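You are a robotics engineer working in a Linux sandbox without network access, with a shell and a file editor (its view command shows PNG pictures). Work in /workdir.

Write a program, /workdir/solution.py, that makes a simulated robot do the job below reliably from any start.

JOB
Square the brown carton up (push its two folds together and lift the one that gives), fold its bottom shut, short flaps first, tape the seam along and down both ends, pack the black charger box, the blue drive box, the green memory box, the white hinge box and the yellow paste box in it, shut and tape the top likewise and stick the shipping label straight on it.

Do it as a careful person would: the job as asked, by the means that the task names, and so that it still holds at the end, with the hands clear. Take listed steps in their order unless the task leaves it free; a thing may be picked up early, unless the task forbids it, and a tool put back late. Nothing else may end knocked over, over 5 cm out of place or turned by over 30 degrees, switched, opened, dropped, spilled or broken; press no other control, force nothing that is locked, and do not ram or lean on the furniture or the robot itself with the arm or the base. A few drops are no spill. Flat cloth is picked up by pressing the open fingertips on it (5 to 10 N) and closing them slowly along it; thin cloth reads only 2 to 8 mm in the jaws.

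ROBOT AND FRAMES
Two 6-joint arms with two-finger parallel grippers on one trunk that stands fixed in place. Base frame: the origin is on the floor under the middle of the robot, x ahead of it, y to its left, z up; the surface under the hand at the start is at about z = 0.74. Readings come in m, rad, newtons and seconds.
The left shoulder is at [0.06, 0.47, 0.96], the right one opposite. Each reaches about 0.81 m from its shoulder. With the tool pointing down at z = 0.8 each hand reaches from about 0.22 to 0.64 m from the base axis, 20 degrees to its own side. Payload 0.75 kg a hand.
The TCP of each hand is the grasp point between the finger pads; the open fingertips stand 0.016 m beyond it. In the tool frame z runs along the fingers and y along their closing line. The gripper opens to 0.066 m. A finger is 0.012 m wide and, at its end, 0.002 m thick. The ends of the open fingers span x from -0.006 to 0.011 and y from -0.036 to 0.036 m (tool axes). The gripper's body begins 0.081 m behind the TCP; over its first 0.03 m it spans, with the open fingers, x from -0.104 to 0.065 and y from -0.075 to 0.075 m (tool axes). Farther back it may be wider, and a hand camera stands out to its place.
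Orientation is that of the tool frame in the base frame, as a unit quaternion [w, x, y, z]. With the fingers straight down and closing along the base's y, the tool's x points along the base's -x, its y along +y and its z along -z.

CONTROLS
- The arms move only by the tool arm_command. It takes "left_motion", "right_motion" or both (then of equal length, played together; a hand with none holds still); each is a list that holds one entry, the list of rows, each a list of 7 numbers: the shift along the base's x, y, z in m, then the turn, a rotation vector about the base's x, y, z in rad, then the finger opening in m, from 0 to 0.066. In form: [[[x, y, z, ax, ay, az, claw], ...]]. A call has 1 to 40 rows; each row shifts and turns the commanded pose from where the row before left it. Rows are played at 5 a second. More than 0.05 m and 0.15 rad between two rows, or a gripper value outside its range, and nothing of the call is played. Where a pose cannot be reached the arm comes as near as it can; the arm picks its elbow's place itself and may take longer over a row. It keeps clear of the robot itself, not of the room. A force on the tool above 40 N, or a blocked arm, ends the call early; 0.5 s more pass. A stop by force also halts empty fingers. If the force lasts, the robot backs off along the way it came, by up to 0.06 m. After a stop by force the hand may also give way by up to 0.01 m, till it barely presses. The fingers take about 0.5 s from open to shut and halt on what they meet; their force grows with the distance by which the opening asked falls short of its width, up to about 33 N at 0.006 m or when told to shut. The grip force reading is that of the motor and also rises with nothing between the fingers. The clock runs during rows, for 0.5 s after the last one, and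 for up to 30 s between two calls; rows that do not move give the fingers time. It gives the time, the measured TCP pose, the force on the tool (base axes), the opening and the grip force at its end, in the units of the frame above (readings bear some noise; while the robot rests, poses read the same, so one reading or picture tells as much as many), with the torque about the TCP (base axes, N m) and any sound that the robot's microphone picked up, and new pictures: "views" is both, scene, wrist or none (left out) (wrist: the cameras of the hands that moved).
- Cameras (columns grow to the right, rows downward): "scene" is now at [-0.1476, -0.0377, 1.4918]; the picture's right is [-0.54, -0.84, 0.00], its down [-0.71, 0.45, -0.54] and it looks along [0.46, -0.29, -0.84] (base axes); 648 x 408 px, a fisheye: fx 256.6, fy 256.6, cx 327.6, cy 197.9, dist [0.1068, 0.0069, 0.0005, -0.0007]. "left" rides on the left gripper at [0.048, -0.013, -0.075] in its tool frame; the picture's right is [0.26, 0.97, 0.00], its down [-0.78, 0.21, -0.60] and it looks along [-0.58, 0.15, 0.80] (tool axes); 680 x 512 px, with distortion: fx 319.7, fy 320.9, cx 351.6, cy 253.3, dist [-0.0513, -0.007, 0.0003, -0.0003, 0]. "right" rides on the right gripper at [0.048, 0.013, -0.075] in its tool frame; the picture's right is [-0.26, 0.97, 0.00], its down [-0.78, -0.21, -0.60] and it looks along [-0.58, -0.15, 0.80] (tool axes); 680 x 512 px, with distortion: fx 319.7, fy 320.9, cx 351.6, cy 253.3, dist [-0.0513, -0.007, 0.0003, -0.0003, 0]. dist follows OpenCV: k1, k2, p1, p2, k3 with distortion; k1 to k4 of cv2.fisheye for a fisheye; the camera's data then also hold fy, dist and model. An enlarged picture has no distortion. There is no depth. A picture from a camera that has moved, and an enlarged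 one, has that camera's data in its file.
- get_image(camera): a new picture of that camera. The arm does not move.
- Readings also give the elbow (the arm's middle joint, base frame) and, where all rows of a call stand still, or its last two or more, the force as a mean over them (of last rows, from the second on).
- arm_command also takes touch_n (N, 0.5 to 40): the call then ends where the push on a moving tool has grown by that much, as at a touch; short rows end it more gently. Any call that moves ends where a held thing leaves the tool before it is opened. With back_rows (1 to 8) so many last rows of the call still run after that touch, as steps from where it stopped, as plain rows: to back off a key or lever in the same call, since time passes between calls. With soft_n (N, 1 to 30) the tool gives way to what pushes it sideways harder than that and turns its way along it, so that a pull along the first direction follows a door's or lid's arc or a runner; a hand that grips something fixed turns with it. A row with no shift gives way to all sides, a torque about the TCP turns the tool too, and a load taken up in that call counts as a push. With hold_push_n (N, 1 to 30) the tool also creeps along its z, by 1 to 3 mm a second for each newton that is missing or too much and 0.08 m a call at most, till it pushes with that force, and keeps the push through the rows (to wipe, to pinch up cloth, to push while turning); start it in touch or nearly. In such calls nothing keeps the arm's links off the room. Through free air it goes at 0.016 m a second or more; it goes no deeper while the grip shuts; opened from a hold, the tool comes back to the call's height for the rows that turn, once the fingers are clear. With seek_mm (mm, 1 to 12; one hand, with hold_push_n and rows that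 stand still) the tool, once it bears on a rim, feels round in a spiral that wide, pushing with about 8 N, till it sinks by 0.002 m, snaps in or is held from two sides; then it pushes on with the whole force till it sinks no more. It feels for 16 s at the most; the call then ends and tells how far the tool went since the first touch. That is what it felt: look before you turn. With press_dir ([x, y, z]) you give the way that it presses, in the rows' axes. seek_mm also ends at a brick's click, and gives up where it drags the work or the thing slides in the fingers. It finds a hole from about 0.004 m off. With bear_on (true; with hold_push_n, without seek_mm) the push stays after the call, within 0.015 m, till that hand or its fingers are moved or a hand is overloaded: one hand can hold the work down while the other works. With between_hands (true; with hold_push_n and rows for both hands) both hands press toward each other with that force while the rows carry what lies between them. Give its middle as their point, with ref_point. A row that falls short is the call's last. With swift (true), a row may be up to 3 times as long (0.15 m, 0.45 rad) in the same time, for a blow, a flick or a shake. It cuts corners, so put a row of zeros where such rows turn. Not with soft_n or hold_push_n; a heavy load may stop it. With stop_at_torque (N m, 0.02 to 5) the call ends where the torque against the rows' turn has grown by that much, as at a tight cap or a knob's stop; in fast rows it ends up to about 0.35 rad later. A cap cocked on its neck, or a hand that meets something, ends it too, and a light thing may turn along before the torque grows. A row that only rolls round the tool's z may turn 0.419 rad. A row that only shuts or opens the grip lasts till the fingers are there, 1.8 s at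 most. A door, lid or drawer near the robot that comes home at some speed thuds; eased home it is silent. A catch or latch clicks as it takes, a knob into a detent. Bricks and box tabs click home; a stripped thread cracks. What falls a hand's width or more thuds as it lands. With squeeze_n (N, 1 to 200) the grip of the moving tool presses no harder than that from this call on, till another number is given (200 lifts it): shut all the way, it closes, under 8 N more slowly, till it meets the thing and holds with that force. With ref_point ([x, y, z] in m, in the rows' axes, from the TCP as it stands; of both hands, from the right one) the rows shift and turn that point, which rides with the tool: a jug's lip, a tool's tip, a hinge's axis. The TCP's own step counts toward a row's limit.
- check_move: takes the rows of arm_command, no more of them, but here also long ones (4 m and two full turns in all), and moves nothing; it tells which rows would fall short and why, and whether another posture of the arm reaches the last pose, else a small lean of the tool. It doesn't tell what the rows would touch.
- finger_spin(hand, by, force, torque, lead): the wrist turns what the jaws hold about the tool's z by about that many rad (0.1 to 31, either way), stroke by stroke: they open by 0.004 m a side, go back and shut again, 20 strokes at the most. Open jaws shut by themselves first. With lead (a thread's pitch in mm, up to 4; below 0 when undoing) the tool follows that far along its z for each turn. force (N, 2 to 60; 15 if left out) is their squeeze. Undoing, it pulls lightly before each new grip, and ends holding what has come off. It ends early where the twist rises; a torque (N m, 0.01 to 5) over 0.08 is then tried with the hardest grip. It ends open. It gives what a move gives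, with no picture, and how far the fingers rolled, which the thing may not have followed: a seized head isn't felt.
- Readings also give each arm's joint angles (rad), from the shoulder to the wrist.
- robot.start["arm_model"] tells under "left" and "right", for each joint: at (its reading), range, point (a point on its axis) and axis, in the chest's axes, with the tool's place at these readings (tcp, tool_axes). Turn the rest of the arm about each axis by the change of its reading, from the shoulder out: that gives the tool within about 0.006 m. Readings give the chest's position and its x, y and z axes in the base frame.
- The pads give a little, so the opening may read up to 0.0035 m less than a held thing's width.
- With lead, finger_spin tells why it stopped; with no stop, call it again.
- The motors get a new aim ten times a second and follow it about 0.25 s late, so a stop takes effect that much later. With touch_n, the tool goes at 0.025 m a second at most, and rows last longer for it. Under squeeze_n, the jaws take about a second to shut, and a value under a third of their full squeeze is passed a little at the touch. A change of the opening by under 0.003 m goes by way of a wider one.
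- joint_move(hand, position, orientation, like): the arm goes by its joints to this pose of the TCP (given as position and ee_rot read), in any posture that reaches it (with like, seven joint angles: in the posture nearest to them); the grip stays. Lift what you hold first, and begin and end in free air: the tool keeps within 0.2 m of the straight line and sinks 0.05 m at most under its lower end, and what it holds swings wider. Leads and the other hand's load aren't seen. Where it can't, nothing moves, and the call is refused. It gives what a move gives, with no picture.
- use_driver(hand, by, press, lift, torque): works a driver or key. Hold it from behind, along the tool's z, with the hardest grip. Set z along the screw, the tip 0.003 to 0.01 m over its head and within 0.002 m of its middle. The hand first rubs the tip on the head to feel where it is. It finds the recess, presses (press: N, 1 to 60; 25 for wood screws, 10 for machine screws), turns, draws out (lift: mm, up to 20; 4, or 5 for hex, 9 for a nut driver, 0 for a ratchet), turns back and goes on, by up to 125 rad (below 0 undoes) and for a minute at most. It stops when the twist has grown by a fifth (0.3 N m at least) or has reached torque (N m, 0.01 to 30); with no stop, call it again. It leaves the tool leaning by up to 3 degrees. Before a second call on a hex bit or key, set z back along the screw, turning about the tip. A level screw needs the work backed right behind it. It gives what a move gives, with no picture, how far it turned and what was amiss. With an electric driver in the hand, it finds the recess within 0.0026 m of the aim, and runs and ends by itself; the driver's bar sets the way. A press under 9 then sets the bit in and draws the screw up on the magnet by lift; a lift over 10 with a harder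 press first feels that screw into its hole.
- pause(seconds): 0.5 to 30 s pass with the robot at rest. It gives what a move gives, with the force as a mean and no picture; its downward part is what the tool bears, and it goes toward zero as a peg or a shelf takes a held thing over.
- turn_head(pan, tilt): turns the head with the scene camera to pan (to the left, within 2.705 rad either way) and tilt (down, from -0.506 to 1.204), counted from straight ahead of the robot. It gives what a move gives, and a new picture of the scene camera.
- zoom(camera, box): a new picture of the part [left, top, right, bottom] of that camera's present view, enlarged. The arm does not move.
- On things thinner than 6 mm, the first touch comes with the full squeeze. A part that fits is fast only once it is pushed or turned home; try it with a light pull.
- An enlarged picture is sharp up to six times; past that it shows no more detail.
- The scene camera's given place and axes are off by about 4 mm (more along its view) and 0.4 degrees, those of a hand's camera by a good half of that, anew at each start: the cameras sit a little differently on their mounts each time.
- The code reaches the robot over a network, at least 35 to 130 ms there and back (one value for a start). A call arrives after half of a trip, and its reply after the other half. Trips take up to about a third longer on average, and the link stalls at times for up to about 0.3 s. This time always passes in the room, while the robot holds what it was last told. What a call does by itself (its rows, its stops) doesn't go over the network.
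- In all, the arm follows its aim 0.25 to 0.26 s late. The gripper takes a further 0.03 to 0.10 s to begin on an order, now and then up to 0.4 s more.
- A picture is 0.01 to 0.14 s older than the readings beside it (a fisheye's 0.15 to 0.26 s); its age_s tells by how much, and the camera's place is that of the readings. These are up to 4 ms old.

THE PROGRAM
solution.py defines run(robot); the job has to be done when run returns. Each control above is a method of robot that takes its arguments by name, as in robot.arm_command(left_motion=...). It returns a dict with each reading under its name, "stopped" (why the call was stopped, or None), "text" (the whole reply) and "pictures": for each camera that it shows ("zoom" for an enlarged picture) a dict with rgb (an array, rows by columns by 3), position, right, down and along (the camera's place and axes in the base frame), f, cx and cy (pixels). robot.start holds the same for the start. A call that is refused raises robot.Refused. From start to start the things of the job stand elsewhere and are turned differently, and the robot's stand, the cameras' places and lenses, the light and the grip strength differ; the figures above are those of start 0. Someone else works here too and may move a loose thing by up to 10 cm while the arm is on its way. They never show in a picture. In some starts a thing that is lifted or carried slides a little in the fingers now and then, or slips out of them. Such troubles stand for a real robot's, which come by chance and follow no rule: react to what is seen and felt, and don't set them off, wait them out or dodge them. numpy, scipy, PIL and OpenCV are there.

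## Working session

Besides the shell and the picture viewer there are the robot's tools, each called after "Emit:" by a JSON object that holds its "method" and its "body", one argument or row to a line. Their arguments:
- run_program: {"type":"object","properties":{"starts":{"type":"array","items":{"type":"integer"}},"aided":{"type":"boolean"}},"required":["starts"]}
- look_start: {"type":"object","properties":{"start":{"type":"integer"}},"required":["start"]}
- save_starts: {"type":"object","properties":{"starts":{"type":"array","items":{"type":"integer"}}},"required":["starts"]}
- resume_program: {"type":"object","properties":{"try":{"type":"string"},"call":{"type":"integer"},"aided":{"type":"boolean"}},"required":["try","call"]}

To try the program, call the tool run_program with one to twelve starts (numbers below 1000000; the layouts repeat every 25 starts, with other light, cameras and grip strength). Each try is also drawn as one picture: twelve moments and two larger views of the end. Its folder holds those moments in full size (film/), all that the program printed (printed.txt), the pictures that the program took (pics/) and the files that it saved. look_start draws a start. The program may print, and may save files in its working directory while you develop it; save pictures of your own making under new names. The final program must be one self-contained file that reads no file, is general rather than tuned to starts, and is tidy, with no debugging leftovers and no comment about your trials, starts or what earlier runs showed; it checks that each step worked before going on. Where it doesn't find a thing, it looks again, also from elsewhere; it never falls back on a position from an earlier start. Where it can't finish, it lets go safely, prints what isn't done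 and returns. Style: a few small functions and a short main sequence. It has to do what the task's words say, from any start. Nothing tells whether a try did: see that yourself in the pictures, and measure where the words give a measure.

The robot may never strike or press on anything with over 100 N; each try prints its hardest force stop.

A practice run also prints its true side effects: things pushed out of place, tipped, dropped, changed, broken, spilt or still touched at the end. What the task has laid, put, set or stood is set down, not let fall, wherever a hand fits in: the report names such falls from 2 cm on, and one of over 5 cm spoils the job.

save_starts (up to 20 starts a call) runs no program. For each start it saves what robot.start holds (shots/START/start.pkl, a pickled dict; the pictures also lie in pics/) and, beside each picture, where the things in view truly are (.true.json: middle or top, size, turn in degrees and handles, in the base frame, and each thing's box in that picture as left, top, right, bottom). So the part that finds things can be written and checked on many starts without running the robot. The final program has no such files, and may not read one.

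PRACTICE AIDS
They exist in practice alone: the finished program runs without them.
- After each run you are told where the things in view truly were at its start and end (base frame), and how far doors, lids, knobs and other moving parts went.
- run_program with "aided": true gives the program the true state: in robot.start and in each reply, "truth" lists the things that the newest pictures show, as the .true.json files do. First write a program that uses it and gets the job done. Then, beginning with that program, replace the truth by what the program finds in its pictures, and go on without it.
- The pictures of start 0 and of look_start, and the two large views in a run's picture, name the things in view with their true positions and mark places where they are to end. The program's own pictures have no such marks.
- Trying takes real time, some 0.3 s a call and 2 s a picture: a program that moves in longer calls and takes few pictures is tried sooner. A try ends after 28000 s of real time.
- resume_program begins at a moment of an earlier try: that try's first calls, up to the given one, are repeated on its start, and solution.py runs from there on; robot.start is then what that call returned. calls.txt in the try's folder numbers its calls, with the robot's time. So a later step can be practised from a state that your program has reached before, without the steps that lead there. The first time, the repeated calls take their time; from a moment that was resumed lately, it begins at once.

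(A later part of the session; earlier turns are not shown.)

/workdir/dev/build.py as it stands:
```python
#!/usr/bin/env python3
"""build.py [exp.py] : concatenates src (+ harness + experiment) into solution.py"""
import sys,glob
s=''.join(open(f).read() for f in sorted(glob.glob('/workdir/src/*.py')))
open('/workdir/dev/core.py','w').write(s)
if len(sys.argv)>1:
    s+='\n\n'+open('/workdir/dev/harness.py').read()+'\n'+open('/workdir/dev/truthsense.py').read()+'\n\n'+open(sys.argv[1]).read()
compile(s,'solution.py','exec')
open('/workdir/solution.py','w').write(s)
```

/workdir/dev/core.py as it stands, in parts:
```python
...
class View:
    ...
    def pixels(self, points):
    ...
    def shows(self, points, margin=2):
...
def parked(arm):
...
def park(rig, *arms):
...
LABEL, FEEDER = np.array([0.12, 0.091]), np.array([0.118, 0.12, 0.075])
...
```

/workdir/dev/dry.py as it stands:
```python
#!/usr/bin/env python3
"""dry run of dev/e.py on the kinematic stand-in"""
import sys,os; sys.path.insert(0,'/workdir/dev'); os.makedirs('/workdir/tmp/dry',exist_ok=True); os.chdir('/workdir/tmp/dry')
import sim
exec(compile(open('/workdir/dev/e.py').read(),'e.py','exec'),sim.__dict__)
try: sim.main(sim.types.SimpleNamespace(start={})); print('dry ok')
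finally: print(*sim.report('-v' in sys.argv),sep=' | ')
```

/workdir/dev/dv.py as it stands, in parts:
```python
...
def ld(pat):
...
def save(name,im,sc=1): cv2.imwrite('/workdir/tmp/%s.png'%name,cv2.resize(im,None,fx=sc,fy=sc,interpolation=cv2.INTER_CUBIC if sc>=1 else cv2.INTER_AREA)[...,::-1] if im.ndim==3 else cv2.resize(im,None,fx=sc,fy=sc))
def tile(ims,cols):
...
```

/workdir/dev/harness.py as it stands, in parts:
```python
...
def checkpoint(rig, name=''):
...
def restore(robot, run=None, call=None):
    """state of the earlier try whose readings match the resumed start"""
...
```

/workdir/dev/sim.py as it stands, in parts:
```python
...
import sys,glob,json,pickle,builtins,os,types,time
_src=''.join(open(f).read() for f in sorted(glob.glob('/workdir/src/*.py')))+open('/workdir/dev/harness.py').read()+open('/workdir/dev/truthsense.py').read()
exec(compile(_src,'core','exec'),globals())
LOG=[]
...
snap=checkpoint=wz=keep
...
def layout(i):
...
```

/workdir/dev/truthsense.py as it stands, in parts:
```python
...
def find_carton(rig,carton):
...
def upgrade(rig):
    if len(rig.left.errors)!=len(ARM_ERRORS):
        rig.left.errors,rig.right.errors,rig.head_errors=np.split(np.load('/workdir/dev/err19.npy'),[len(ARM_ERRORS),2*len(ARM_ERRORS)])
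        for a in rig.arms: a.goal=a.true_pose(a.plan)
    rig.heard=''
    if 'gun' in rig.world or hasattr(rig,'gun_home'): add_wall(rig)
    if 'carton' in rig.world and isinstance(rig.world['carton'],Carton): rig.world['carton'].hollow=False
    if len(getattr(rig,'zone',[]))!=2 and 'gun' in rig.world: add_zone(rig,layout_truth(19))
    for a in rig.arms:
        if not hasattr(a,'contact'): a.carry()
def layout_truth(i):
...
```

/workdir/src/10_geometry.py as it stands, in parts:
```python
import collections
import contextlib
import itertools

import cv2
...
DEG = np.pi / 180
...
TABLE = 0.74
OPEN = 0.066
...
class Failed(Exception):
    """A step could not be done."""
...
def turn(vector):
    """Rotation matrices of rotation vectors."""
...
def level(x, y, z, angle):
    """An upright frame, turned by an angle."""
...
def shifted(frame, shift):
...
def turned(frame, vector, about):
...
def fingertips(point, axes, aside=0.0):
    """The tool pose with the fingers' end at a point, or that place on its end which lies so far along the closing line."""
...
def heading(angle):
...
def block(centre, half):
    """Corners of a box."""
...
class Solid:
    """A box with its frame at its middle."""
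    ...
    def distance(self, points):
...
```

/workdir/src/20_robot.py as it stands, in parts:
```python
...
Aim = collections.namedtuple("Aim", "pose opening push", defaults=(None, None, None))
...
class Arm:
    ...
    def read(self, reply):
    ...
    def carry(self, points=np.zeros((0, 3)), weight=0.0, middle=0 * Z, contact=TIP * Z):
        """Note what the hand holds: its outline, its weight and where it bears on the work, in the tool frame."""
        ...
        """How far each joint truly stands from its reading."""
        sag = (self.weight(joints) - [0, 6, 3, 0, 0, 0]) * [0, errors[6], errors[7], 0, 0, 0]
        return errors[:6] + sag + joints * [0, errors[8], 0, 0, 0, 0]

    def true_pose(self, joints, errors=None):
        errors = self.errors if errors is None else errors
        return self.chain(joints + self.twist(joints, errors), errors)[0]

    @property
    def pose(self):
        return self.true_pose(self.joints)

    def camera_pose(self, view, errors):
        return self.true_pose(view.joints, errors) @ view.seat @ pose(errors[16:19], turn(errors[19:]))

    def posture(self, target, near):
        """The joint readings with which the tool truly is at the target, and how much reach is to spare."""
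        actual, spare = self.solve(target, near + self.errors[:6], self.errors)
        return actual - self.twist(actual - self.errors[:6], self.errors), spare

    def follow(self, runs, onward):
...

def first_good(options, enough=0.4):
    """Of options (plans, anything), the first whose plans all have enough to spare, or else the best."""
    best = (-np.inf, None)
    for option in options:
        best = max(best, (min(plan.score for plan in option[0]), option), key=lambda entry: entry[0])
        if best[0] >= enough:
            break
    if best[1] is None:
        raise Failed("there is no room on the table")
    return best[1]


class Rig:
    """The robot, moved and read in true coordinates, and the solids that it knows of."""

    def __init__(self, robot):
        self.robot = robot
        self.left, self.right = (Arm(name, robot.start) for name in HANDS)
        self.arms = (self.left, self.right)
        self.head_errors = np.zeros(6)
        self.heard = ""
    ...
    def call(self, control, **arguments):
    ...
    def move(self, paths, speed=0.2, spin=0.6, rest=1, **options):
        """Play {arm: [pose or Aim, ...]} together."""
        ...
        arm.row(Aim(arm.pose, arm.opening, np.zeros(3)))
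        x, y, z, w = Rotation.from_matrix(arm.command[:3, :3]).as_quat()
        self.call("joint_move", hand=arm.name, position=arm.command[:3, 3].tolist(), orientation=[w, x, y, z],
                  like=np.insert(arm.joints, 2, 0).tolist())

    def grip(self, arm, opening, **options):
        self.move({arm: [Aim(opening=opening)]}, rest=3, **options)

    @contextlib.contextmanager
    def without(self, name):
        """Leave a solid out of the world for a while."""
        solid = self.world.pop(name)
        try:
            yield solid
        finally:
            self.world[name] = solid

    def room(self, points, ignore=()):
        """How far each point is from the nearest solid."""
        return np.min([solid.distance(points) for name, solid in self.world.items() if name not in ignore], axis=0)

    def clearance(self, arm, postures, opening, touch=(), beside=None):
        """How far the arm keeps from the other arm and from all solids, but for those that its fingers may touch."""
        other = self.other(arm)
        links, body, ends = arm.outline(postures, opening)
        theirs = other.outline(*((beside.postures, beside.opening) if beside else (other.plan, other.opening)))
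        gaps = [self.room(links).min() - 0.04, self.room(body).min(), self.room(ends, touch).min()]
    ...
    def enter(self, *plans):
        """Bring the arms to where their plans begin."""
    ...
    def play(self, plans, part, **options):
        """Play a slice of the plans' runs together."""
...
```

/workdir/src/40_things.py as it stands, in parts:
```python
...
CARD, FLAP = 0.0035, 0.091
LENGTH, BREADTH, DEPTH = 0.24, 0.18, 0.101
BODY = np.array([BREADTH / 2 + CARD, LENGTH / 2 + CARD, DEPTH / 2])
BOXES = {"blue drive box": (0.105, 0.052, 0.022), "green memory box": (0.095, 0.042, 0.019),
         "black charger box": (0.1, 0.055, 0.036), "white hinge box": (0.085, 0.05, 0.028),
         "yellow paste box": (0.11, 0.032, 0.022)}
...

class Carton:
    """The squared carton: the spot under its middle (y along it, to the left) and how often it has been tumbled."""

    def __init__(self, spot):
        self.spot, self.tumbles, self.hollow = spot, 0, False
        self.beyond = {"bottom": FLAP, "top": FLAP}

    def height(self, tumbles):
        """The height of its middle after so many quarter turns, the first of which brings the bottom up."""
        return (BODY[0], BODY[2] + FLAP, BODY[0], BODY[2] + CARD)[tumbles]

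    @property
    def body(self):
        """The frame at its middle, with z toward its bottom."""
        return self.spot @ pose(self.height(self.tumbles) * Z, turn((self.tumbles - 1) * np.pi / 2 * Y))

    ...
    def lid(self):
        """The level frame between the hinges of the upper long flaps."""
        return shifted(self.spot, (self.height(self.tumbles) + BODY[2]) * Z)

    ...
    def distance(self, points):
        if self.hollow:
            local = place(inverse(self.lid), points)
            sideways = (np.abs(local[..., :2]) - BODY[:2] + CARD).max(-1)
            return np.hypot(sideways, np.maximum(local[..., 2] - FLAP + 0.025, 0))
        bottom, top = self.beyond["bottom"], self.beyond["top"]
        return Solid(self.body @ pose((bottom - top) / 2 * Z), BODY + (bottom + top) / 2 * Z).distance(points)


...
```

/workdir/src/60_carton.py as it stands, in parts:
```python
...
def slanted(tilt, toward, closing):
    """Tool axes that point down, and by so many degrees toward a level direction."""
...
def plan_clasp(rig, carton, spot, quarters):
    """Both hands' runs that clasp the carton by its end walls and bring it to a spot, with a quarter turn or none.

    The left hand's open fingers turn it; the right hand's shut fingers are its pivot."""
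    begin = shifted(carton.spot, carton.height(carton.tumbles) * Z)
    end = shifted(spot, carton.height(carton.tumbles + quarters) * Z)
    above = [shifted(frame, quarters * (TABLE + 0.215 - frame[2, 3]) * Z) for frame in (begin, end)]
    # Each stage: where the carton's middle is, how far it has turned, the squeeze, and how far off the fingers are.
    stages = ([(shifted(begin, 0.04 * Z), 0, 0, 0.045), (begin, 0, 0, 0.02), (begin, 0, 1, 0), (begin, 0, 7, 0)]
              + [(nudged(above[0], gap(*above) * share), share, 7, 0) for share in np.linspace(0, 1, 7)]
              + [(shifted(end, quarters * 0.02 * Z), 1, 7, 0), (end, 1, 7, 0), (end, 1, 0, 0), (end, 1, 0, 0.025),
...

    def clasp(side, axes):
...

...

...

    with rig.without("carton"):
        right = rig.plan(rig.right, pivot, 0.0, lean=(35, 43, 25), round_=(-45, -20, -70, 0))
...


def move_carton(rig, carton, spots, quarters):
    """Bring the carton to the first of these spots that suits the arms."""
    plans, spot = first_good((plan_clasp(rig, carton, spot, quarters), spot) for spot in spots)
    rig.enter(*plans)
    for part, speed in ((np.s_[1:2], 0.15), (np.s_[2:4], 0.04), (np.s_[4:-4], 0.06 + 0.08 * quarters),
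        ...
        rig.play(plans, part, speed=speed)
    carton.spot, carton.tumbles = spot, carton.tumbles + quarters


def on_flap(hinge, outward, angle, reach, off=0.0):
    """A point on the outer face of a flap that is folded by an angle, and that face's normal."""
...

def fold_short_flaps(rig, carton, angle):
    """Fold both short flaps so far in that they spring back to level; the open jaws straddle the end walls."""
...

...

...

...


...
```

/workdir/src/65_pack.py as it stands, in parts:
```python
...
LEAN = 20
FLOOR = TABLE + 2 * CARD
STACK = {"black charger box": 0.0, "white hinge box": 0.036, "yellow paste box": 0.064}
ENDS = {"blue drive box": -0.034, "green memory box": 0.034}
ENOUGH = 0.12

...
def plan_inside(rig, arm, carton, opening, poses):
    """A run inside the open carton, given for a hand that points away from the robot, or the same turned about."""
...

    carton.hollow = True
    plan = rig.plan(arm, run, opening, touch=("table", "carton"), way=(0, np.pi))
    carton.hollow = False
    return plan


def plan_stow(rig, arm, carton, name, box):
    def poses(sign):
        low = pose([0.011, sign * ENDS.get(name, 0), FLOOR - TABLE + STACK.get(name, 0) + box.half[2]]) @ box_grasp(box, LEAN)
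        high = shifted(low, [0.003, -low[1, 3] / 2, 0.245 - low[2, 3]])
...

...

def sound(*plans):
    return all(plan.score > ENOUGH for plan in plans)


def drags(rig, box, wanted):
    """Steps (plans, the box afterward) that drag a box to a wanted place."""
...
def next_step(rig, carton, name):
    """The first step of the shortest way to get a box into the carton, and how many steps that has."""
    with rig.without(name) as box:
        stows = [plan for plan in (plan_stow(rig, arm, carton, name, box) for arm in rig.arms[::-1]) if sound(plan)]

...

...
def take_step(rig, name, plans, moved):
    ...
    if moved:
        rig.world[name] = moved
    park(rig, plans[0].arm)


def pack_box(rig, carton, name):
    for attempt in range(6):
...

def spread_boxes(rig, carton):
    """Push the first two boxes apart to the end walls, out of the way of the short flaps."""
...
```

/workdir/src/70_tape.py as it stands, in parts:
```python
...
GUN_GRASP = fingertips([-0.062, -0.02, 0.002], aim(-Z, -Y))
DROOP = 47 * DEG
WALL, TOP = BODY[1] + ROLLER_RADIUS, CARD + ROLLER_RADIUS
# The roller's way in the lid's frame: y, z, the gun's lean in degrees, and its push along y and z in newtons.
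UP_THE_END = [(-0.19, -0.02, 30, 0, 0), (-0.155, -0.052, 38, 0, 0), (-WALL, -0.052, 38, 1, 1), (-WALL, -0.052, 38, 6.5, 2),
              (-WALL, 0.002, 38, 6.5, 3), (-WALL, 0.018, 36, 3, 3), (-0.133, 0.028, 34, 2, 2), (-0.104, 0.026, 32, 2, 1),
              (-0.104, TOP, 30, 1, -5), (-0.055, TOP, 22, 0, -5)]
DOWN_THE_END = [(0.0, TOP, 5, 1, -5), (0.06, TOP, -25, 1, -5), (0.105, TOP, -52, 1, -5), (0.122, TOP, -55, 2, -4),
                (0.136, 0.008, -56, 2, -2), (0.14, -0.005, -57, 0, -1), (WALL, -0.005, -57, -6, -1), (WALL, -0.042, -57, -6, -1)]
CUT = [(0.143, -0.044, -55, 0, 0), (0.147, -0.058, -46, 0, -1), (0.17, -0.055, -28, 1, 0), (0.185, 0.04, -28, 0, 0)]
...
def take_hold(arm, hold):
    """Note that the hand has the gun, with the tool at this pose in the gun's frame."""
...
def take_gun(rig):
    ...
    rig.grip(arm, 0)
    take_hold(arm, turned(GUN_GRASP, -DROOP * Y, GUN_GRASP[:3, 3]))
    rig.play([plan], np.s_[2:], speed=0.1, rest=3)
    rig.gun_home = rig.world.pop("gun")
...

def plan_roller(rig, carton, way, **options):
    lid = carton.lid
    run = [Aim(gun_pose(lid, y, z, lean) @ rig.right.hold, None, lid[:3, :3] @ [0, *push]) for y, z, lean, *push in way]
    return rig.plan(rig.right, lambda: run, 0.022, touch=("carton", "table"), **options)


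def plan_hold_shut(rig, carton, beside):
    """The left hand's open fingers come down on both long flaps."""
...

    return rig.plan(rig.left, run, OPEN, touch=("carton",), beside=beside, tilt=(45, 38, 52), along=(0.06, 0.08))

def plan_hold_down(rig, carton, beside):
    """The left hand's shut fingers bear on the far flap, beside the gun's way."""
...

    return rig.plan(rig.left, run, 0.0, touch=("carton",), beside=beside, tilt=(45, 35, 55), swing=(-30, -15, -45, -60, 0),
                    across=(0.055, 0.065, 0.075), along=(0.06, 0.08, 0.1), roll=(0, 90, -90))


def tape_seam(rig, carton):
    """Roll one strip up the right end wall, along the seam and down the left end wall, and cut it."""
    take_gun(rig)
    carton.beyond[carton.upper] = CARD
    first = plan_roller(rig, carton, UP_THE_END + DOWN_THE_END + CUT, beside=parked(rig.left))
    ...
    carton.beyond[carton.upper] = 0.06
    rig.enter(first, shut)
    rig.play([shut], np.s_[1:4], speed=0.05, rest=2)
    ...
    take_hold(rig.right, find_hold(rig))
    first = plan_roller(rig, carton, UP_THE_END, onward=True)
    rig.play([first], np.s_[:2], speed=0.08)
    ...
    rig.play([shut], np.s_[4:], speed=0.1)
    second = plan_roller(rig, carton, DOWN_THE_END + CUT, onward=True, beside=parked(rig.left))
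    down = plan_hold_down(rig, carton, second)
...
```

View /workdir/tmp/a.png

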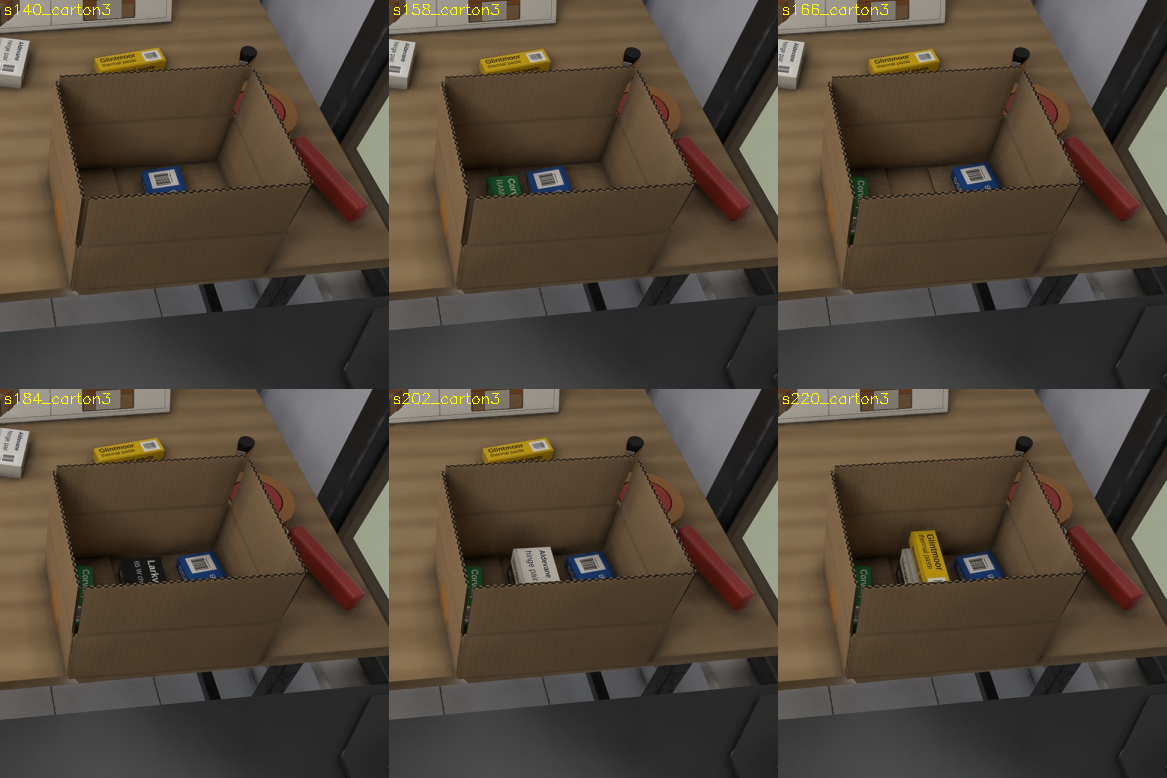

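```bash
cd /workdir
python3 - <<'E'
s=open('src/10_geometry.py').read()
s=s.replace("import contextlib\n","import contextlib\nimport dataclasses\n")
open('src/10_geometry.py','w').write(s)
s=open('src/20_robot.py').read()
a=s.index("    @contextlib.contextmanager"); b=s.index("    def room(")
s=s[:a]+'''    @contextlib.contextmanager
    def supposing(self, changes):
        """Plan for a while as if these solids were in the world; None takes one out."""
        kept = self.world
        self.world = {name: solid for name, solid in {**kept, **changes}.items() if solid}
        try:
            yield
        finally:
            self.world = kept

'''+s[b:]
a=s.index("def first_good("); b=s.index("class Rig:")
s=s[:a]+'''def sound(plans, enough=0.12):
    return all(plan.score > enough for plan in plans)


def first_sound(options, plans_for, enough=0.3):
    """The first option whose plans all have enough to spare, or else the one whose worst plan is best."""
    best = (0, None)
    for option in options:
        worst = np.inf
        for plan in plans_for(option):
            worst = min(worst, plan.score)
            if worst <= best[0]:
                break
        best = max(best, (worst, option), key=lambda entry: entry[0])
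        if worst >= enough:
            break
    if best[1] is None:
        raise Failed("the arms have no room for it")
    return best[1]


'''+s[b:]
open('src/20_robot.py','w').write(s)

s=open('src/40_things.py').read()
a=s.index("class Carton:"); b=s.index("    def height(")
s=s[:a]+'''@dataclasses.dataclass
class Carton:
    """The squared carton: the spot under its middle (y along it, to the left), how often it has been tumbled,
    how high its upper flaps stand, and whether its inside counts as room."""

    spot: np.ndarray
    tumbles: int = 0
    flaps: float = FLAP
    hollow: bool = False

    def but(self, **changes):
        return dataclasses.replace(self, **changes)

'''+s[b:]
s=s.replace('''    def height(self, tumbles):
        """The height of its middle after so many quarter turns, the first of which brings the bottom up."""
        return (BODY[0], BODY[2] + FLAP, BODY[0], BODY[2] + CARD)[tumbles]
''','''    @property
    def middle(self):
        """The level frame at its middle; the first tumble brings the bottom up, the third the top."""
        return shifted(self.spot, (BODY[0], BODY[2] + FLAP, BODY[0], BODY[2] + CARD)[self.tumbles] * Z)
''')
s=s.replace("return self.spot @ pose(self.height(self.tumbles) * Z, turn((self.tumbles - 1) * np.pi / 2 * Y))","return self.middle @ pose(0 * Z, turn((self.tumbles - 1) * np.pi / 2 * Y))")
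s=s.replace("return shifted(self.spot, (self.height(self.tumbles) + BODY[2]) * Z)","return shifted(self.middle, BODY[2] * Z)")
s=s.replace('''    @property
    def upper(self):
        return "bottom" if self.tumbles < 2 else "top"
''','''    @property
    def solid(self):
        bottom, top = ((FLAP, FLAP), (self.flaps, FLAP), (CARD, FLAP), (CARD, self.flaps))[self.tumbles]
        return Solid(self.body @ pose((bottom - top) / 2 * Z), BODY + (bottom + top) / 2 * Z)
''')
s=s.replace('''        bottom, top = self.beyond["bottom"], self.beyond["top"]
        return Solid(self.body @ pose((bottom - top) / 2 * Z), BODY + (bottom + top) / 2 * Z).distance(points)''','''        return self.solid.distance(points)''')
open('src/40_things.py','w').write(s)

s=open('src/60_carton.py').read()
s=s.replace('''    begin = shifted(carton.spot, carton.height(carton.tumbles) * Z)
    end = shifted(spot, carton.height(carton.tumbles + quarters) * Z)
''','''    begin, end = carton.middle, Carton(spot, carton.tumbles + quarters).middle
''').replace('with rig.without("carton"):','with rig.supposing({"carton": None}):')
s=s.replace('''def move_carton(rig, carton, spots, quarters):
    """Bring the carton to the first of these spots that suits the arms."""
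    plans, spot = first_good((plan_clasp(rig, carton, spot, quarters), spot) for spot in spots)
''','''def move_carton(rig, carton, spot, quarters):
    plans = plan_clasp(rig, carton, spot, quarters)
''').replace("carton.spot, carton.tumbles = spot, carton.tumbles + quarters","carton.spot, carton.tumbles, carton.flaps = spot, carton.tumbles + quarters, FLAP")
a=s.index("def fold_short_flaps")
s=s[:a]+'''def plan_pair(rig, carton, run, opening, **choices):
    """Plans for both hands on the carton's flaps, the right one first."""
    with rig.supposing({"carton": carton}):
        right = rig.plan(rig.right, functools.partial(run, rig.right), opening, touch=("carton",), beside=parked(rig.left), **choices)
        yield right
        yield rig.plan(rig.left, functools.partial(run, rig.left), opening, touch=("carton",), beside=right, **choices)


def plan_short_flaps(rig, carton):
    """The open jaws straddle the end walls, and fold the short flaps so far in that they spring back to level."""
    lid = carton.lid

    def run(arm, tilt, lean, roll):
        outward = arm.side * Y
        axes = slanted(tilt, -outward, roll * outward) @ turn(lean * DEG * Y)

        def at(fold, force, off=0.0):
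            point, normal = on_flap(outward * LENGTH / 2 - CARD * Z, outward, fold, 0.05, off + 0.002 * (fold < 60))
            return Aim(lid @ fingertips(point, axes, -roll * OPEN / 2), None, -force * lid[:3, :3] @ normal)

        return ([shifted(at(0, 0, 0.04).pose, 0.03 * Z), at(0, 0, 0.012)]
                + [at(fold, np.interp(fold, [0, 30, 150], [0, 2, 6.5])) for fold in np.linspace(0, 149, 11)]
                + [at(fold, force) for fold, force in ((125, 3), (105, 1), (85, 0))] + [at(85, 0).pose @ pose(-0.15 * Z)])

    return plan_pair(rig, carton.but(flaps=-0.09), run, OPEN, tilt=(24, 28), lean=(0, 12, -12), roll=(1, -1))


def fold_short_flaps(rig, carton, seconds):
    plans = list(plan_short_flaps(rig, carton))
    rig.enter(*plans)
    rig.play(plans, np.s_[1:2])
    rig.play(plans, np.s_[2:-4], speed=0.05)
    rig.call("pause", seconds=seconds)
    snap(rig, "short", block(carton.lid[:3, 3], [0.14, 0.16, 0.1]))
    rig.play(plans, np.s_[-4:], speed=0.08)


def plan_long_flaps(rig, carton):
    """Both long flaps are folded down at once, the left hand on the far one."""
    lid = carton.lid

    def run(arm, tilt, swing):
        outward = arm.side * X
        toward = heading(swing * DEG - (np.pi / 2 + 0.35 if arm is rig.left else 0))
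        axes = slanted(tilt, toward, np.cross(Z, toward))

        def at(fold, force, off=0.0):
            point, normal = on_flap(outward * BREADTH / 2 + 0.075 * Y, outward, fold, 0.068, off + 0.003)
            return Aim(lid @ fingertips(point, axes), None, -force * lid[:3, :3] @ normal)

        return ([shifted(at(0, 0, 0.025).pose, 0.04 * Z), at(0, 0, 0.012)]
                + [at(fold, fold / 13) for fold in range(0, 91, 15)] + [at(70, 2), at(50, 0), at(45, 0, 0.01).pose @ pose(-0.07 * Z)])

    return plan_pair(rig, carton.but(flaps=0.0), run, 0.0, tilt=(42, 35, 52, 62), swing=(0, 20, -20, 40))


def fold_long_flaps(rig, carton):
    """They spring back half way."""
    plans = list(plan_long_flaps(rig, carton))
    rig.enter(*plans)
    rig.play(plans, np.s_[1:2])
    rig.play(plans, np.s_[2:-3], speed=0.05)
    rig.call("pause", seconds=8)
    snap(rig, "long", block(carton.lid[:3, 3], [0.14, 0.16, 0.1]))
    rig.play(plans, np.s_[-3:], speed=0.08)
    carton.flaps = 0.06
'''
# generators must not yield inside a supposition
s=s.replace('''    with rig.supposing({"carton": carton}):
        right = rig.plan(rig.right, functools.partial(run, rig.right), opening, touch=("carton",), beside=parked(rig.left), **choices)
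        yield right
        yield rig.plan(rig.left, functools.partial(run, rig.left), opening, touch=("carton",), beside=right, **choices)
''','''    plan = parked(rig.left)
    for arm in rig.arms[::-1]:
        with rig.supposing({"carton": carton}):
            plan = rig.plan(arm, lambda **choice: run(arm, **choice), opening, touch=("carton",), beside=plan, **choices)
        yield plan
''')
open('src/60_carton.py','w').write(s)

s=open('src/65_pack.py').read()
s=s.replace('ENDS = {"blue drive box": -0.034, "green memory box": 0.034}\nENOUGH = 0.12','ENDS = {"blue drive box": -1, "green memory box": 1}')
s=s.replace("sign * ENDS.get(name, 0), FLOOR","0.02 * sign * ENDS.get(name, 0), FLOOR")
s=s.replace('''    carton.hollow = True
    plan = rig.plan(arm, run, opening, touch=("table", "carton"), way=(0, np.pi))
    carton.hollow = False
    return plan
''','''    with rig.supposing({"carton": carton.but(hollow=True)}):
        return rig.plan(arm, run, opening, touch=("table", "carton"), way=(0, np.pi))
''')
s=s.replace('''def sound(*plans):
    return all(plan.score > ENOUGH for plan in plans)


''','')
import re
s=re.sub(r'sound\((\w+)\)',r'sound([\1])',s)
s=s.replace('''    with rig.without(name) as box:
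''','''    box = rig.world[name]
    with rig.supposing({name: None}):
''')
a=s.index("def spread_boxes")
s=s[:a]+'''def push_to_end(rig, arm, carton, name):
    """Push a box on to its end wall, out of the way of the short flap."""
    def poses(sign):
        def at(along, up, roll=0):
            side = sign * ENDS[name]
            return fingertips([0.016, side * along, FLOOR - TABLE + up], turn(side * roll * DEG * X) @ slanted(LEAN, X, Y))

        last = LENGTH / 2 - BOXES[name][1] - OPEN / 2 - 0.003
        return [at(-0.01, 0.22), at(-0.02, 0.035), at(-0.02, 0.005), at(0, 0.005), at(last, 0.005, 9), at(0, 0.01), at(0, 0.22)]

    plan = plan_inside(rig, arm, carton, 0.0, poses)
    rig.enter(plan)
    rig.play([plan], np.s_[1:2], speed=0.12, rest=0)
    rig.move({arm: [plan.run[2], plan.run[3]._replace(opening=0.02), plan.run[4]._replace(opening=OPEN)]}, speed=0.035, rest=3)
    rig.play([plan], np.s_[5:], speed=0.12)
'''
s=s.replace('''        rig.world[name] = moved
    park(rig, plans[0].arm)
''','''        rig.world[name] = moved
    elif name in ENDS:
        push_to_end(rig, plans[0].arm, rig.world["carton"], name)
    park(rig, plans[0].arm)
''')
open('src/65_pack.py','w').write(s)

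s=open('src/70_tape.py').read()
s=s.replace('''    take_hold(arm, turned(GUN_GRASP, -DROOP * Y, GUN_GRASP[:3, 3]))
''','''    take_hold(arm, GUN_HOLD)
''').replace('''DROOP = 47 * DEG
''','''DROOP = 47 * DEG
GUN_HOLD = turned(GUN_GRASP, -DROOP * Y, GUN_GRASP[:3, 3])
''')
s=s.replace('''    return rig.plan(rig.right, lambda: run, 0.022, touch=("carton", "table"), **options)
''','''    return plan_over(rig, rig.right, carton, lambda: run, 0.022, beside=parked(rig.left), **options)
''')
s=s.replace('''def plan_roller(''','''def plan_over(rig, arm, carton, run, opening, **options):
    """A plan for work on the shut carton with the gun off the table."""
    with rig.supposing({"carton": carton.but(flaps=CARD), "gun": None}):
        return rig.plan(arm, run, opening, touch=("carton",), **options)


def plan_roller(''')
s=s.replace('rig.plan(rig.left, run, OPEN, touch=("carton",), beside','plan_over(rig, rig.left, carton, run, OPEN, beside').replace('''rig.plan(rig.left, run, 0.0, touch=("carton",), beside=beside, tilt=(45, 35, 55), swing=(-30, -15, -45, -60, 0),
                    across''','''plan_over(rig, rig.left, carton, run, 0.0, beside=beside, tilt=(45, 35, 55), swing=(-30, -15, -45, -60, 0),
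                     across''')
a=s.index("def tape_seam"); b=s.index("    rig.enter(first, shut)")
s=s[:a]+'''def plan_taping(rig, carton):
    roller = plan_roller(rig, carton, UP_THE_END + DOWN_THE_END + CUT)
    yield roller
    yield plan_hold_shut(rig, carton, roller._replace(postures=roller.postures[:15]))
    yield plan_hold_down(rig, carton, roller._replace(postures=roller.postures[14:]))


def plan_closing(rig, carton):
    """All that the arms do to shut and tape the upper flaps."""
    yield from plan_long_flaps(rig, carton)
    yield from plan_short_flaps(rig, carton)
    take_hold(rig.right, GUN_HOLD)
    plans = list(plan_taping(rig, carton))
    rig.right.carry()
    yield from plans


def tape_seam(rig, carton):
    """Roll one strip up the right end wall, along the seam and down the left end wall, and cut it."""
    take_gun(rig)
    first, shut, _ = plan_taping(rig, carton)
'''+s[b:]
s=s.replace("carton.beyond[carton.upper] = CARD","carton.flaps = CARD").replace(", onward=True, beside=parked(rig.left))",", onward=True)")
open('src/70_tape.py','w').write(s)
s=open('dev/truthsense.py').read()
s=s.replace("    if 'carton' in rig.world and isinstance(rig.world['carton'],Carton): rig.world['carton'].hollow=False\n","    c=rig.world.get('carton')\n    if hasattr(c,'beyond'): c.flaps=c.beyond['bottom' if c.tumbles<2 else 'top']; c.hollow=False; del c.beyond\n")
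open('dev/truthsense.py','w').write(s)
E
cat > tmp/t5.py <<'E'
import sys; sys.path.insert(0,'/workdir/dev')
from sim import *
rig=layout(19)
for n in BOXES: rig.world.pop(n)
for x,y,a in [(.355,-.245,0),(.36,-.24,20),(.37,-.22,35),(.40,-.2,32),(.43,-.2,32),(.43,-.15,32),(.38,-.15,35),(.43,-.2,20),(.43,-.1,32),(.4,-.18,45)]:
    c=Carton(level(x,y,TABLE,a*DEG),3); rig.world['carton']=c; LOG.clear(); t=time.time()
    P=list(plan_closing(rig,c)); print(x,y,a,*['%.1f %s|'%(l[3],l[5] if l[3]<.3 else '') for l in LOG if l[0]=='plan'],'%.1fs'%(time.time()-t))
E
python3 tmp/t5.py
```

```text
0.355 -0.245 0 0.9 | -0.2 other| 0.9 | 0.8 | -3.9 reach@73%| 0.9 | -1.6 other| 1.7s
0.36 -0.24 20 0.9 | 0.8 | 0.2 end/gun@62%| 0.9 | -1.1 link/wall@5%| 1.0 | 0.4 | 4.0s
0.37 -0.22 35 0.9 | 0.8 | 0.8 | 0.9 | 0.4 | 0.9 | 0.7 | 3.7s
0.4 -0.2 32 0.9 | 0.8 | 0.8 | 0.9 | 0.9 | 1.0 | 0.7 | 4.5s
0.43 -0.2 32 1.0 | 0.8 | 0.9 | 0.9 | 0.9 | 1.0 | 0.7 | 4.0s
0.43 -0.15 32 1.0 | 0.8 | 0.9 | 0.9 | -0.7 reach@73%| 1.0 | 0.7 | 3.9s
0.38 -0.15 35 0.9 | 0.8 | 0.9 | 0.9 | 0.4 | 1.0 | 0.8 | 2.9s
0.43 -0.2 20 0.9 | 0.4 | 0.8 | 0.9 | -1.8 reach@73%| 1.0 | 0.2 other| 3.6s
0.43 -0.1 32 0.9 | 0.8 | 0.9 | 0.9 | -3.6 reach@73%| 1.0 | 0.7 | 3.6s
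0.4 -0.18 45 0.9 | 0.7 | 0.9 | 0.9 | 1.0 | 1.0 | 0.8 | 2.5s
```

```bash
cd /workdir; python3 - <<'E'
import sys; sys.path.insert(0,'/workdir/dev')
from dv import *
T=layout_truth(19)
for k in T:
    if 'label' in k or 'inside' in k or 'tape' in k: print({a:b for a,b in T[k].items() if a!='box'})
V=ld('030_start19/*calibration.pkl'); ims=[]
for v in V:
    p=block([.57,.25,.79],[.08,.07,.04])
    if v.shows(p).all():
        u=v.pixels(p); a,b=u.min(0).astype(int),u.max(0).astype(int); im=v.rgb[a[1]:b[1],a[0]:b[0]]; ims.append(cv2.resize(im,None,fx=300/max(im.shape),fy=300/max(im.shape),interpolation=cv2.INTER_CUBIC))
save('a',tile(ims[-10:],5))
E
```

```text
{'centre': [0.4388112056960888, -0.4622417332156705, 0.77], 'yaw': 6.825034574815653}
{'name': 'brown carton inside', 'top': [0.415, -0.025, 0.833], 'size': [0.228, 0.168], 'yaw': -90.0}
{'name': 'shipping label', 'centre': [0.558, 0.25, 0.815], 'size': [0.091, 0.12, 0.0], 'yaw': -90.0, 'tilt': 0, 'foot_top_z': [0.815, 0.816]}
{'name': 'label feeder', 'centre': [0.581, 0.25, 0.777], 'size': [0.12, 0.118, 0.075], 'yaw': -90.0, 'tilt': 0, 'foot_top_z': [0.74, 0.815]}
```

View /workdir/tmp/a.png

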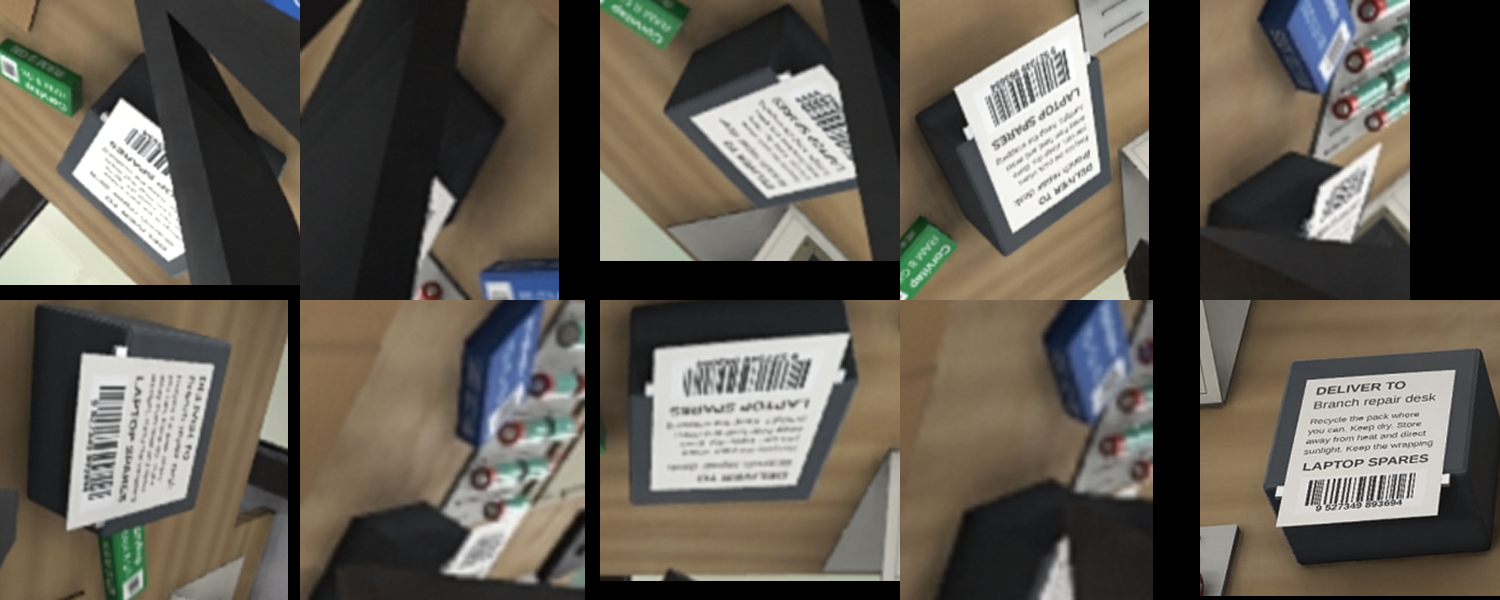

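```bash
cd /workdir; cat > src/75_label.py <<'E'


# ---------------------------------------------------------------- the label

PINCH = 0.014


def label_grasp(tilt, roll):
    """The tool's pose in the label's frame, whose x runs from the free end."""
    return fingertips([PINCH - LABEL[0] / 2, 0, 0], slanted(90 - tilt, X, roll * Z))


def plan_peel(rig, label):
    def run(tilt, roll):
        grasp = label_grasp(tilt, roll)
        return [label @ shifted(grasp, shift) for shift in ([-0.04, 0, 0.035], [-0.022, 0, 0.002], 0 * Z, [-0.01, 0, 0.02], [0, 0, 0.06], [-0.01, 0, 0.14])]

    return rig.plan(rig.left, run, 0.022, touch=("label feeder",), tilt=(25, 32), roll=(1, -1))
E
cat >> dev/truthsense.py <<'E'
def find_label(rig):
    t=rig.truth['shipping label']; return level(*t['centre'],(t['yaw']+90)*DEG)
E
cat > dev/e.py <<'E'
def main(robot):
    rig=restore(robot,'056_start19',220); L,R=rig.arms; c=rig.world['carton']
    move_carton(rig,c,level(0.40,-0.19,TABLE,36*DEG),0); park(rig,L,R); find_carton(rig,c); checkpoint(rig,'slid')
    fold_short_flaps(rig,c,20); park(rig,L,R); find_carton(rig,c); checkpoint(rig,'short')
    fold_long_flaps(rig,c); park(rig,L,R); find_carton(rig,c); checkpoint(rig,'long')
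    tape_seam(rig,c); park(rig,L,R); find_carton(rig,c); checkpoint(rig,'taped')
    lab=find_label(rig); p=plan_peel(rig,lab); rig.enter(p); rig.play([p],np.s_[1:3],speed=0.04,rest=2)
    snap(rig,'pre',arm=L); snap(rig,'pre',block(lab[:3,3],[.1,.1,.05])); rig.grip(L,0); checkpoint(rig,'pinched')
    for k in (3,4,5):
        rig.play([p],np.s_[k:k+1],speed=0.04); snap(rig,'peel',block(lab[:3,3]+.05*Z,[.1,.1,.08]))
    snap(rig,'held',arm=L); checkpoint(rig,'peeled')
E
python3 dev/build.py dev/e.py && python3 dev/dry.py | cut -c1-400
```

```text
dry ok
('left', 'move_carton')
```

Emit:
{"method": "resume_program", "body": {
  "try": "056_start19",
  "call": 220,
  "aided": true
}}

```text
start 19: the program ran to its end; ended at 613 s after 7 calls; force stops 0; side effects: sp carton right is still touched; sp carton left is still touched; picture: runs/057_start19/film.png
truly, at the start (base frame, m): brown carton middle [0.46, -0.025, 0.742], turned -90.0 degrees; black charger box middle [0.313, 0.214, 0.758], turned -87.0 degrees; brown carton inside top [0.415, -0.025, 0.833], turned -90.0 degrees; blue drive box middle [0.425, 0.274, 0.751], turned 50.0 degrees; green memory box middle [0.642, 0.118, 0.749], turned -72.0 degrees; white hinge box middle [0.668, -0.095, 0.754], turned 164.0 degrees; yellow paste box middle [0.648, -0.287, 0.751], turned -82.0 degrees; shipping label middle [0.558, 0.25, 0.815], turned -90.0 degrees; brown carton back bottom flap middle [0.364, -0.205, 0.752], turned to 0.0 degrees (shut 90.0, open 0.0); label feeder middle [0.581, 0.25, 0.777], turned -90.0 degrees; brown carton back wall middle [0.46, -0.205, 0.752], turned to 178.0 degrees (shut 90.0, open 0.0); brown carton front bottom flap middle [0.364, -0.025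, 0.742], turned to 0.0 degrees (shut 90.0, open 0.0); brown carton left bottom flap middle [0.368, 0.005, 0.749], turned to 0.0 degrees (shut 90.0, open 0.0); lithium cell middle [0.396, 0.393, 0.755], turned 90.0 degrees; lithium cell middle [0.434, 0.393, 0.755], turned -90.0 degrees; brown carton left wall middle [0.46, 0.005, 0.749], turned to 2.0 degrees (shut 90.0, open 0.0)
truly, at the end (base frame, m): brown carton middle [0.477, -0.163, 0.792], turned -64.0 degrees; black charger box middle [0.406, -0.198, 0.762], turned -155.0 degrees; blue drive box middle [0.451, -0.278, 0.758], turned 31.0 degrees; green memory box middle [0.369, -0.114, 0.757], turned -161.0 degrees; white hinge box middle [0.407, -0.195, 0.794], turned -154.0 degrees; yellow paste box middle [0.404, -0.197, 0.819], turned -155.0 degrees; shipping label middle [0.558, 0.25, 0.815], turned -90.0 degrees; brown carton right wall middle [0.448, -0.315, 0.792], turned to 88.4 degrees (shut 90.0, open 0.0); brown carton left wall middle [0.343, -0.095, 0.792], turned to 88.4 degrees (shut 90.0, open 0.0); brown carton right top flap middle [0.448, -0.315, 0.885], turned to 0.0 degrees (shut 90.0, open 0.0); brown carton left top flap middle [0.343, -0.095, 0.885], turned to -0.0 degrees (shut 90.0, open 0.0); brown carton right bottom flap middle [0.427, -0.274, 0.745], turned to 89.8 degrees (shut 90.0, open 0.0); brown carton left bottom flap middle [0.364, -0.135, 0.745], turned to 89.8 degrees (shut 90.0, open 0.0); red tape gun middle [0.462, -0.453, 0.769], turned 17.0 degrees; brown carton back bottom flap middle [0.355, -0.227, 0.742], turned to 90.0 degrees (shut 90.0, open 0.0); brown carton front bottom flap middle [0.436, -0.183, 0.742], turned to 90.1 degrees (shut 90.0, open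 0.0)
truly, parts that move: brown carton back bottom flap turns from 90 (shut) to 0 (open) degrees: 0 at the start, 0 to 90.1 on the way, 90 at the end; brown carton back wall turns from 90 (shut) to 0 (open) degrees: 178 at the start, 91.6 to 178 on the way, 91.6 at the end; brown carton front bottom flap turns from 90 (shut) to 0 (open) degrees: 0 at the start, 0 to 90.1 on the way, 90.1 at the end; brown carton left bottom flap turns from 90 (shut) to 0 (open) degrees: 0 at the start, 0 to 89.9 on the way, 89.8 at the end; brown carton left wall turns from 90 (shut) to 0 (open) degrees: 2 at the start, 2 to 88.4 on the way, 88.4 at the end; brown carton right top flap turns from 90 (shut) to 0 (open) degrees: 0 at the start, 0 to 0 on the way, 0 at the end; brown carton right wall turns from 90 (shut) to 0 (open) degrees: 88.4 at the start, 88.4 to 88.4 on the way, 88.4 at the end; brown carton back top flap turns from 90 (shut) to 0 (open) degrees: 0.9 at the start, 0.9 to 0.9 on the way, 0.9 at the end
ERR a move was cut short (out of reach) ['main', 'move_carton', 'play', 'move']
```

```bash
cd /workdir; d=$(ls -d runs/* | tail -1); grep -E "PROBE|off|stopp|Error|heard|not seen|snap (short|long|carton)" $d/log.txt | sed -E "s/\(\[.*\]\) //" | cut -c1-170; dev/mont.py tmp/a.png 5 0.5 $d/s[0-9]*.png
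```

```text
    raise Failed(f"a move was cut short ({reply['stopped'] or 'out of reach'})")[ WARN:0@0.022] global loadsave.cpp:275 findDecoder imread_('runs/057_start19/s[0-9]*.png'): can't open/read file: check file path/integrity
Traceback (most recent call last):
  File "/workdir/dev/mont.py", line 7, in <module>
    im=cv2.imread(f); im=cv2.resize(im,None,fx=sc,fy=sc,interpolation=cv2.INTER_AREA if sc<1 else cv2.INTER_CUBIC)
                         ~~~~~~~~~~^^^^^^^^^^^^^^^^^^^^^^^^^^^^^^^^^^^^^^^^^^^^^^^^^^^^^^^^^^^^^^^^^^^^^^^^^^^^^^^
cv2.error: OpenCV(4.12.0) /io/opencv/modules/imgproc/src/resize.cpp:4208: error: (-215:Assertion failed) !ssize.empty() in function 'resize'
```

View /workdir/tmp/a.png

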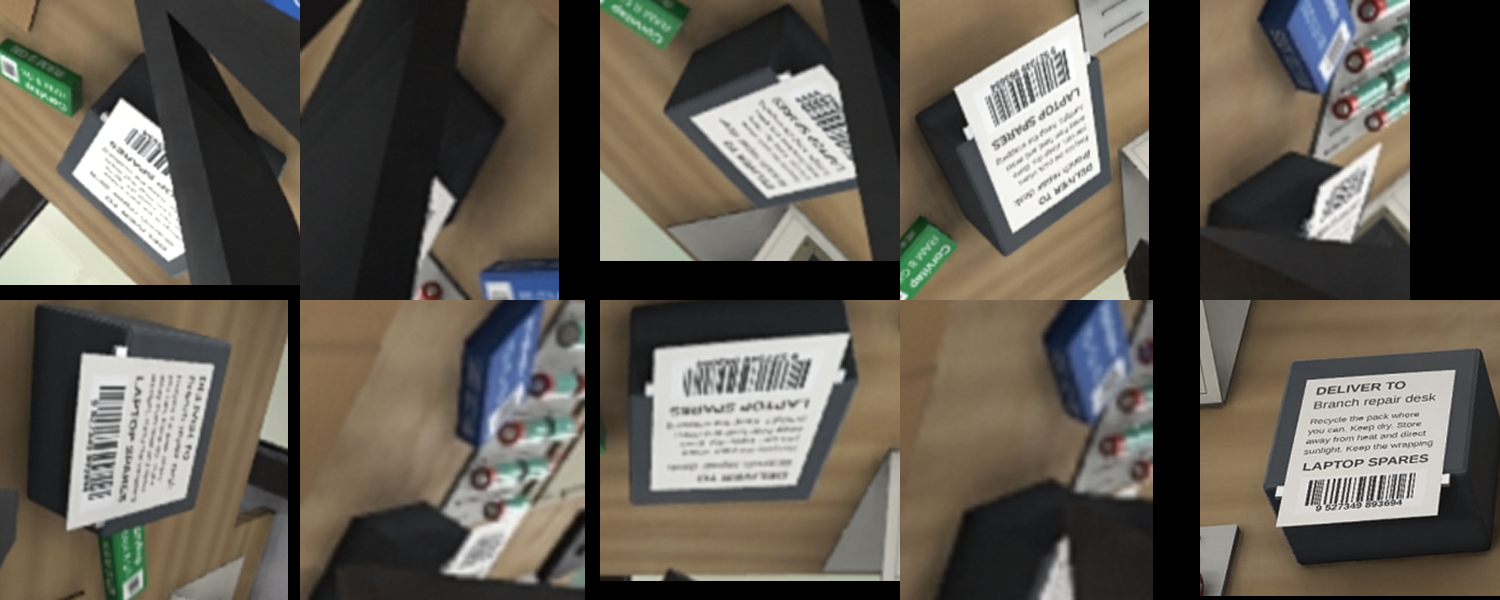

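```bash
cd /workdir; d=$(ls -d runs/* | tail -1); grep -vE "\] (way|box|snap) " $d/log.txt | head -12 | cut -c1-420; python3 - <<'E'
import sys; sys.path.insert(0,'/workdir/dev')
from sim import *
rig=restore(None,'056_start19',220); c=rig.world['carton']
for p in plan_clasp(rig,c,level(0.40,-0.19,TABLE,36*DEG),0): print(p.score,p.choice); print(np.round(p.postures[::3,3:],2).T)
E
```

```text
[220] plan plan_clasp.<locals>.pivot right 0.7396 {'lean': 43, 'round_': 0}
[220] plan plan_clasp.<locals>.turner left 0.5394 {'lean': 42}
[221] t600  R p[ 0.351 -0.425  0.862] e[-1  1  2] r0.3 F[1 0 2] w0.2 [-0.4  0.2  2.3  0.9  1.1 -2.4] 
[222] t604  L p[ 0.357 -0.066  0.86 ] e[-2  0  1] r0.5 F[-3  3  1] w59.8 [ 0.9  0.7  1.5  1.1  0.6 -1.5] 
[223] t606  L p[ 0.357 -0.091  0.819] e[-1  0  0] r0.3 F[-2  3  2] w59.8  R p[ 0.351 -0.401  0.821] e[-1  0  1] r0.3 F[ 1 -1  2] w0.2  
[224] t608  L p[ 0.36  -0.109  0.82 ] e[2 1 0] r0.3 F[-2 15  5] w59.7  R p[ 0.352 -0.385  0.821] e[-1 -4  1] r0.8 F[  0 -13  -2] w0.2  
[225] t611  L p[ 0.336 -0.081  0.821] e[16  0  2] r10.3 F[ 0  4 -2] w60.3 [ 1.1  0.7  1.6  1.4  0.  -1.3] R p[ 0.454 -0.328  0.821] e[-26 -29   1] r8.6 F[ -3 -10   0] w0.2 [ 0.   0.7  1.6  0.8  1.3 -2.3]  left hand out of reach, approached as far as the arm can: row 14 (row 14: the arm can't take that pose from this posture; short by 0.005 m and 0.035 rad)
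[226] t612  L p[ 0.335 -0.081  0.821] e[15 -1  2] r10.3 F[ 1  0 -3] w60.3 [ 1.1  0.7  1.6  1.3  0.  -1.3] R p[ 0.455 -0.329  0.821] e[ 1 -1  0] r0.1 F[ 2 -2  0] w0.2 [ 0.   0.7  1.6  0.8  1.3 -2.3] 
[227] t613  L p[ 0.334 -0.082  0.822] e[-1 -1  0] r0.4 F[0 0 0] w59.7 [ 1.1  0.7  1.6  1.4  0.  -1.3] R p[ 0.455 -0.329  0.821] e[ 1 -1  0] r0.1 F[ 2 -1 -1] w0.2 [ 0.   0.7  1.6  0.8  1.3 -2.3] 
[227] Traceback (most recent call last):
  File "solution.py", line 1474, in run
    try: main(robot)
0.739624010164755 {'lean': 43, 'round_': 0}
[[ 0.94  1.11  1.04  0.86  0.77  0.75]
 [ 1.13  0.98  1.04  1.27  1.48  1.53]
 [-2.42 -2.52 -2.46 -2.35 -2.29 -2.29]]
0.5393643483281282 {'lean': 42}
[[ 1.14  1.09  1.17  1.12  1.75  1.45]
 [ 0.54  0.52  0.39  0.03 -0.2  -0.22]
 [-1.47 -1.38 -1.38 -1.07 -1.49 -1.18]]
```

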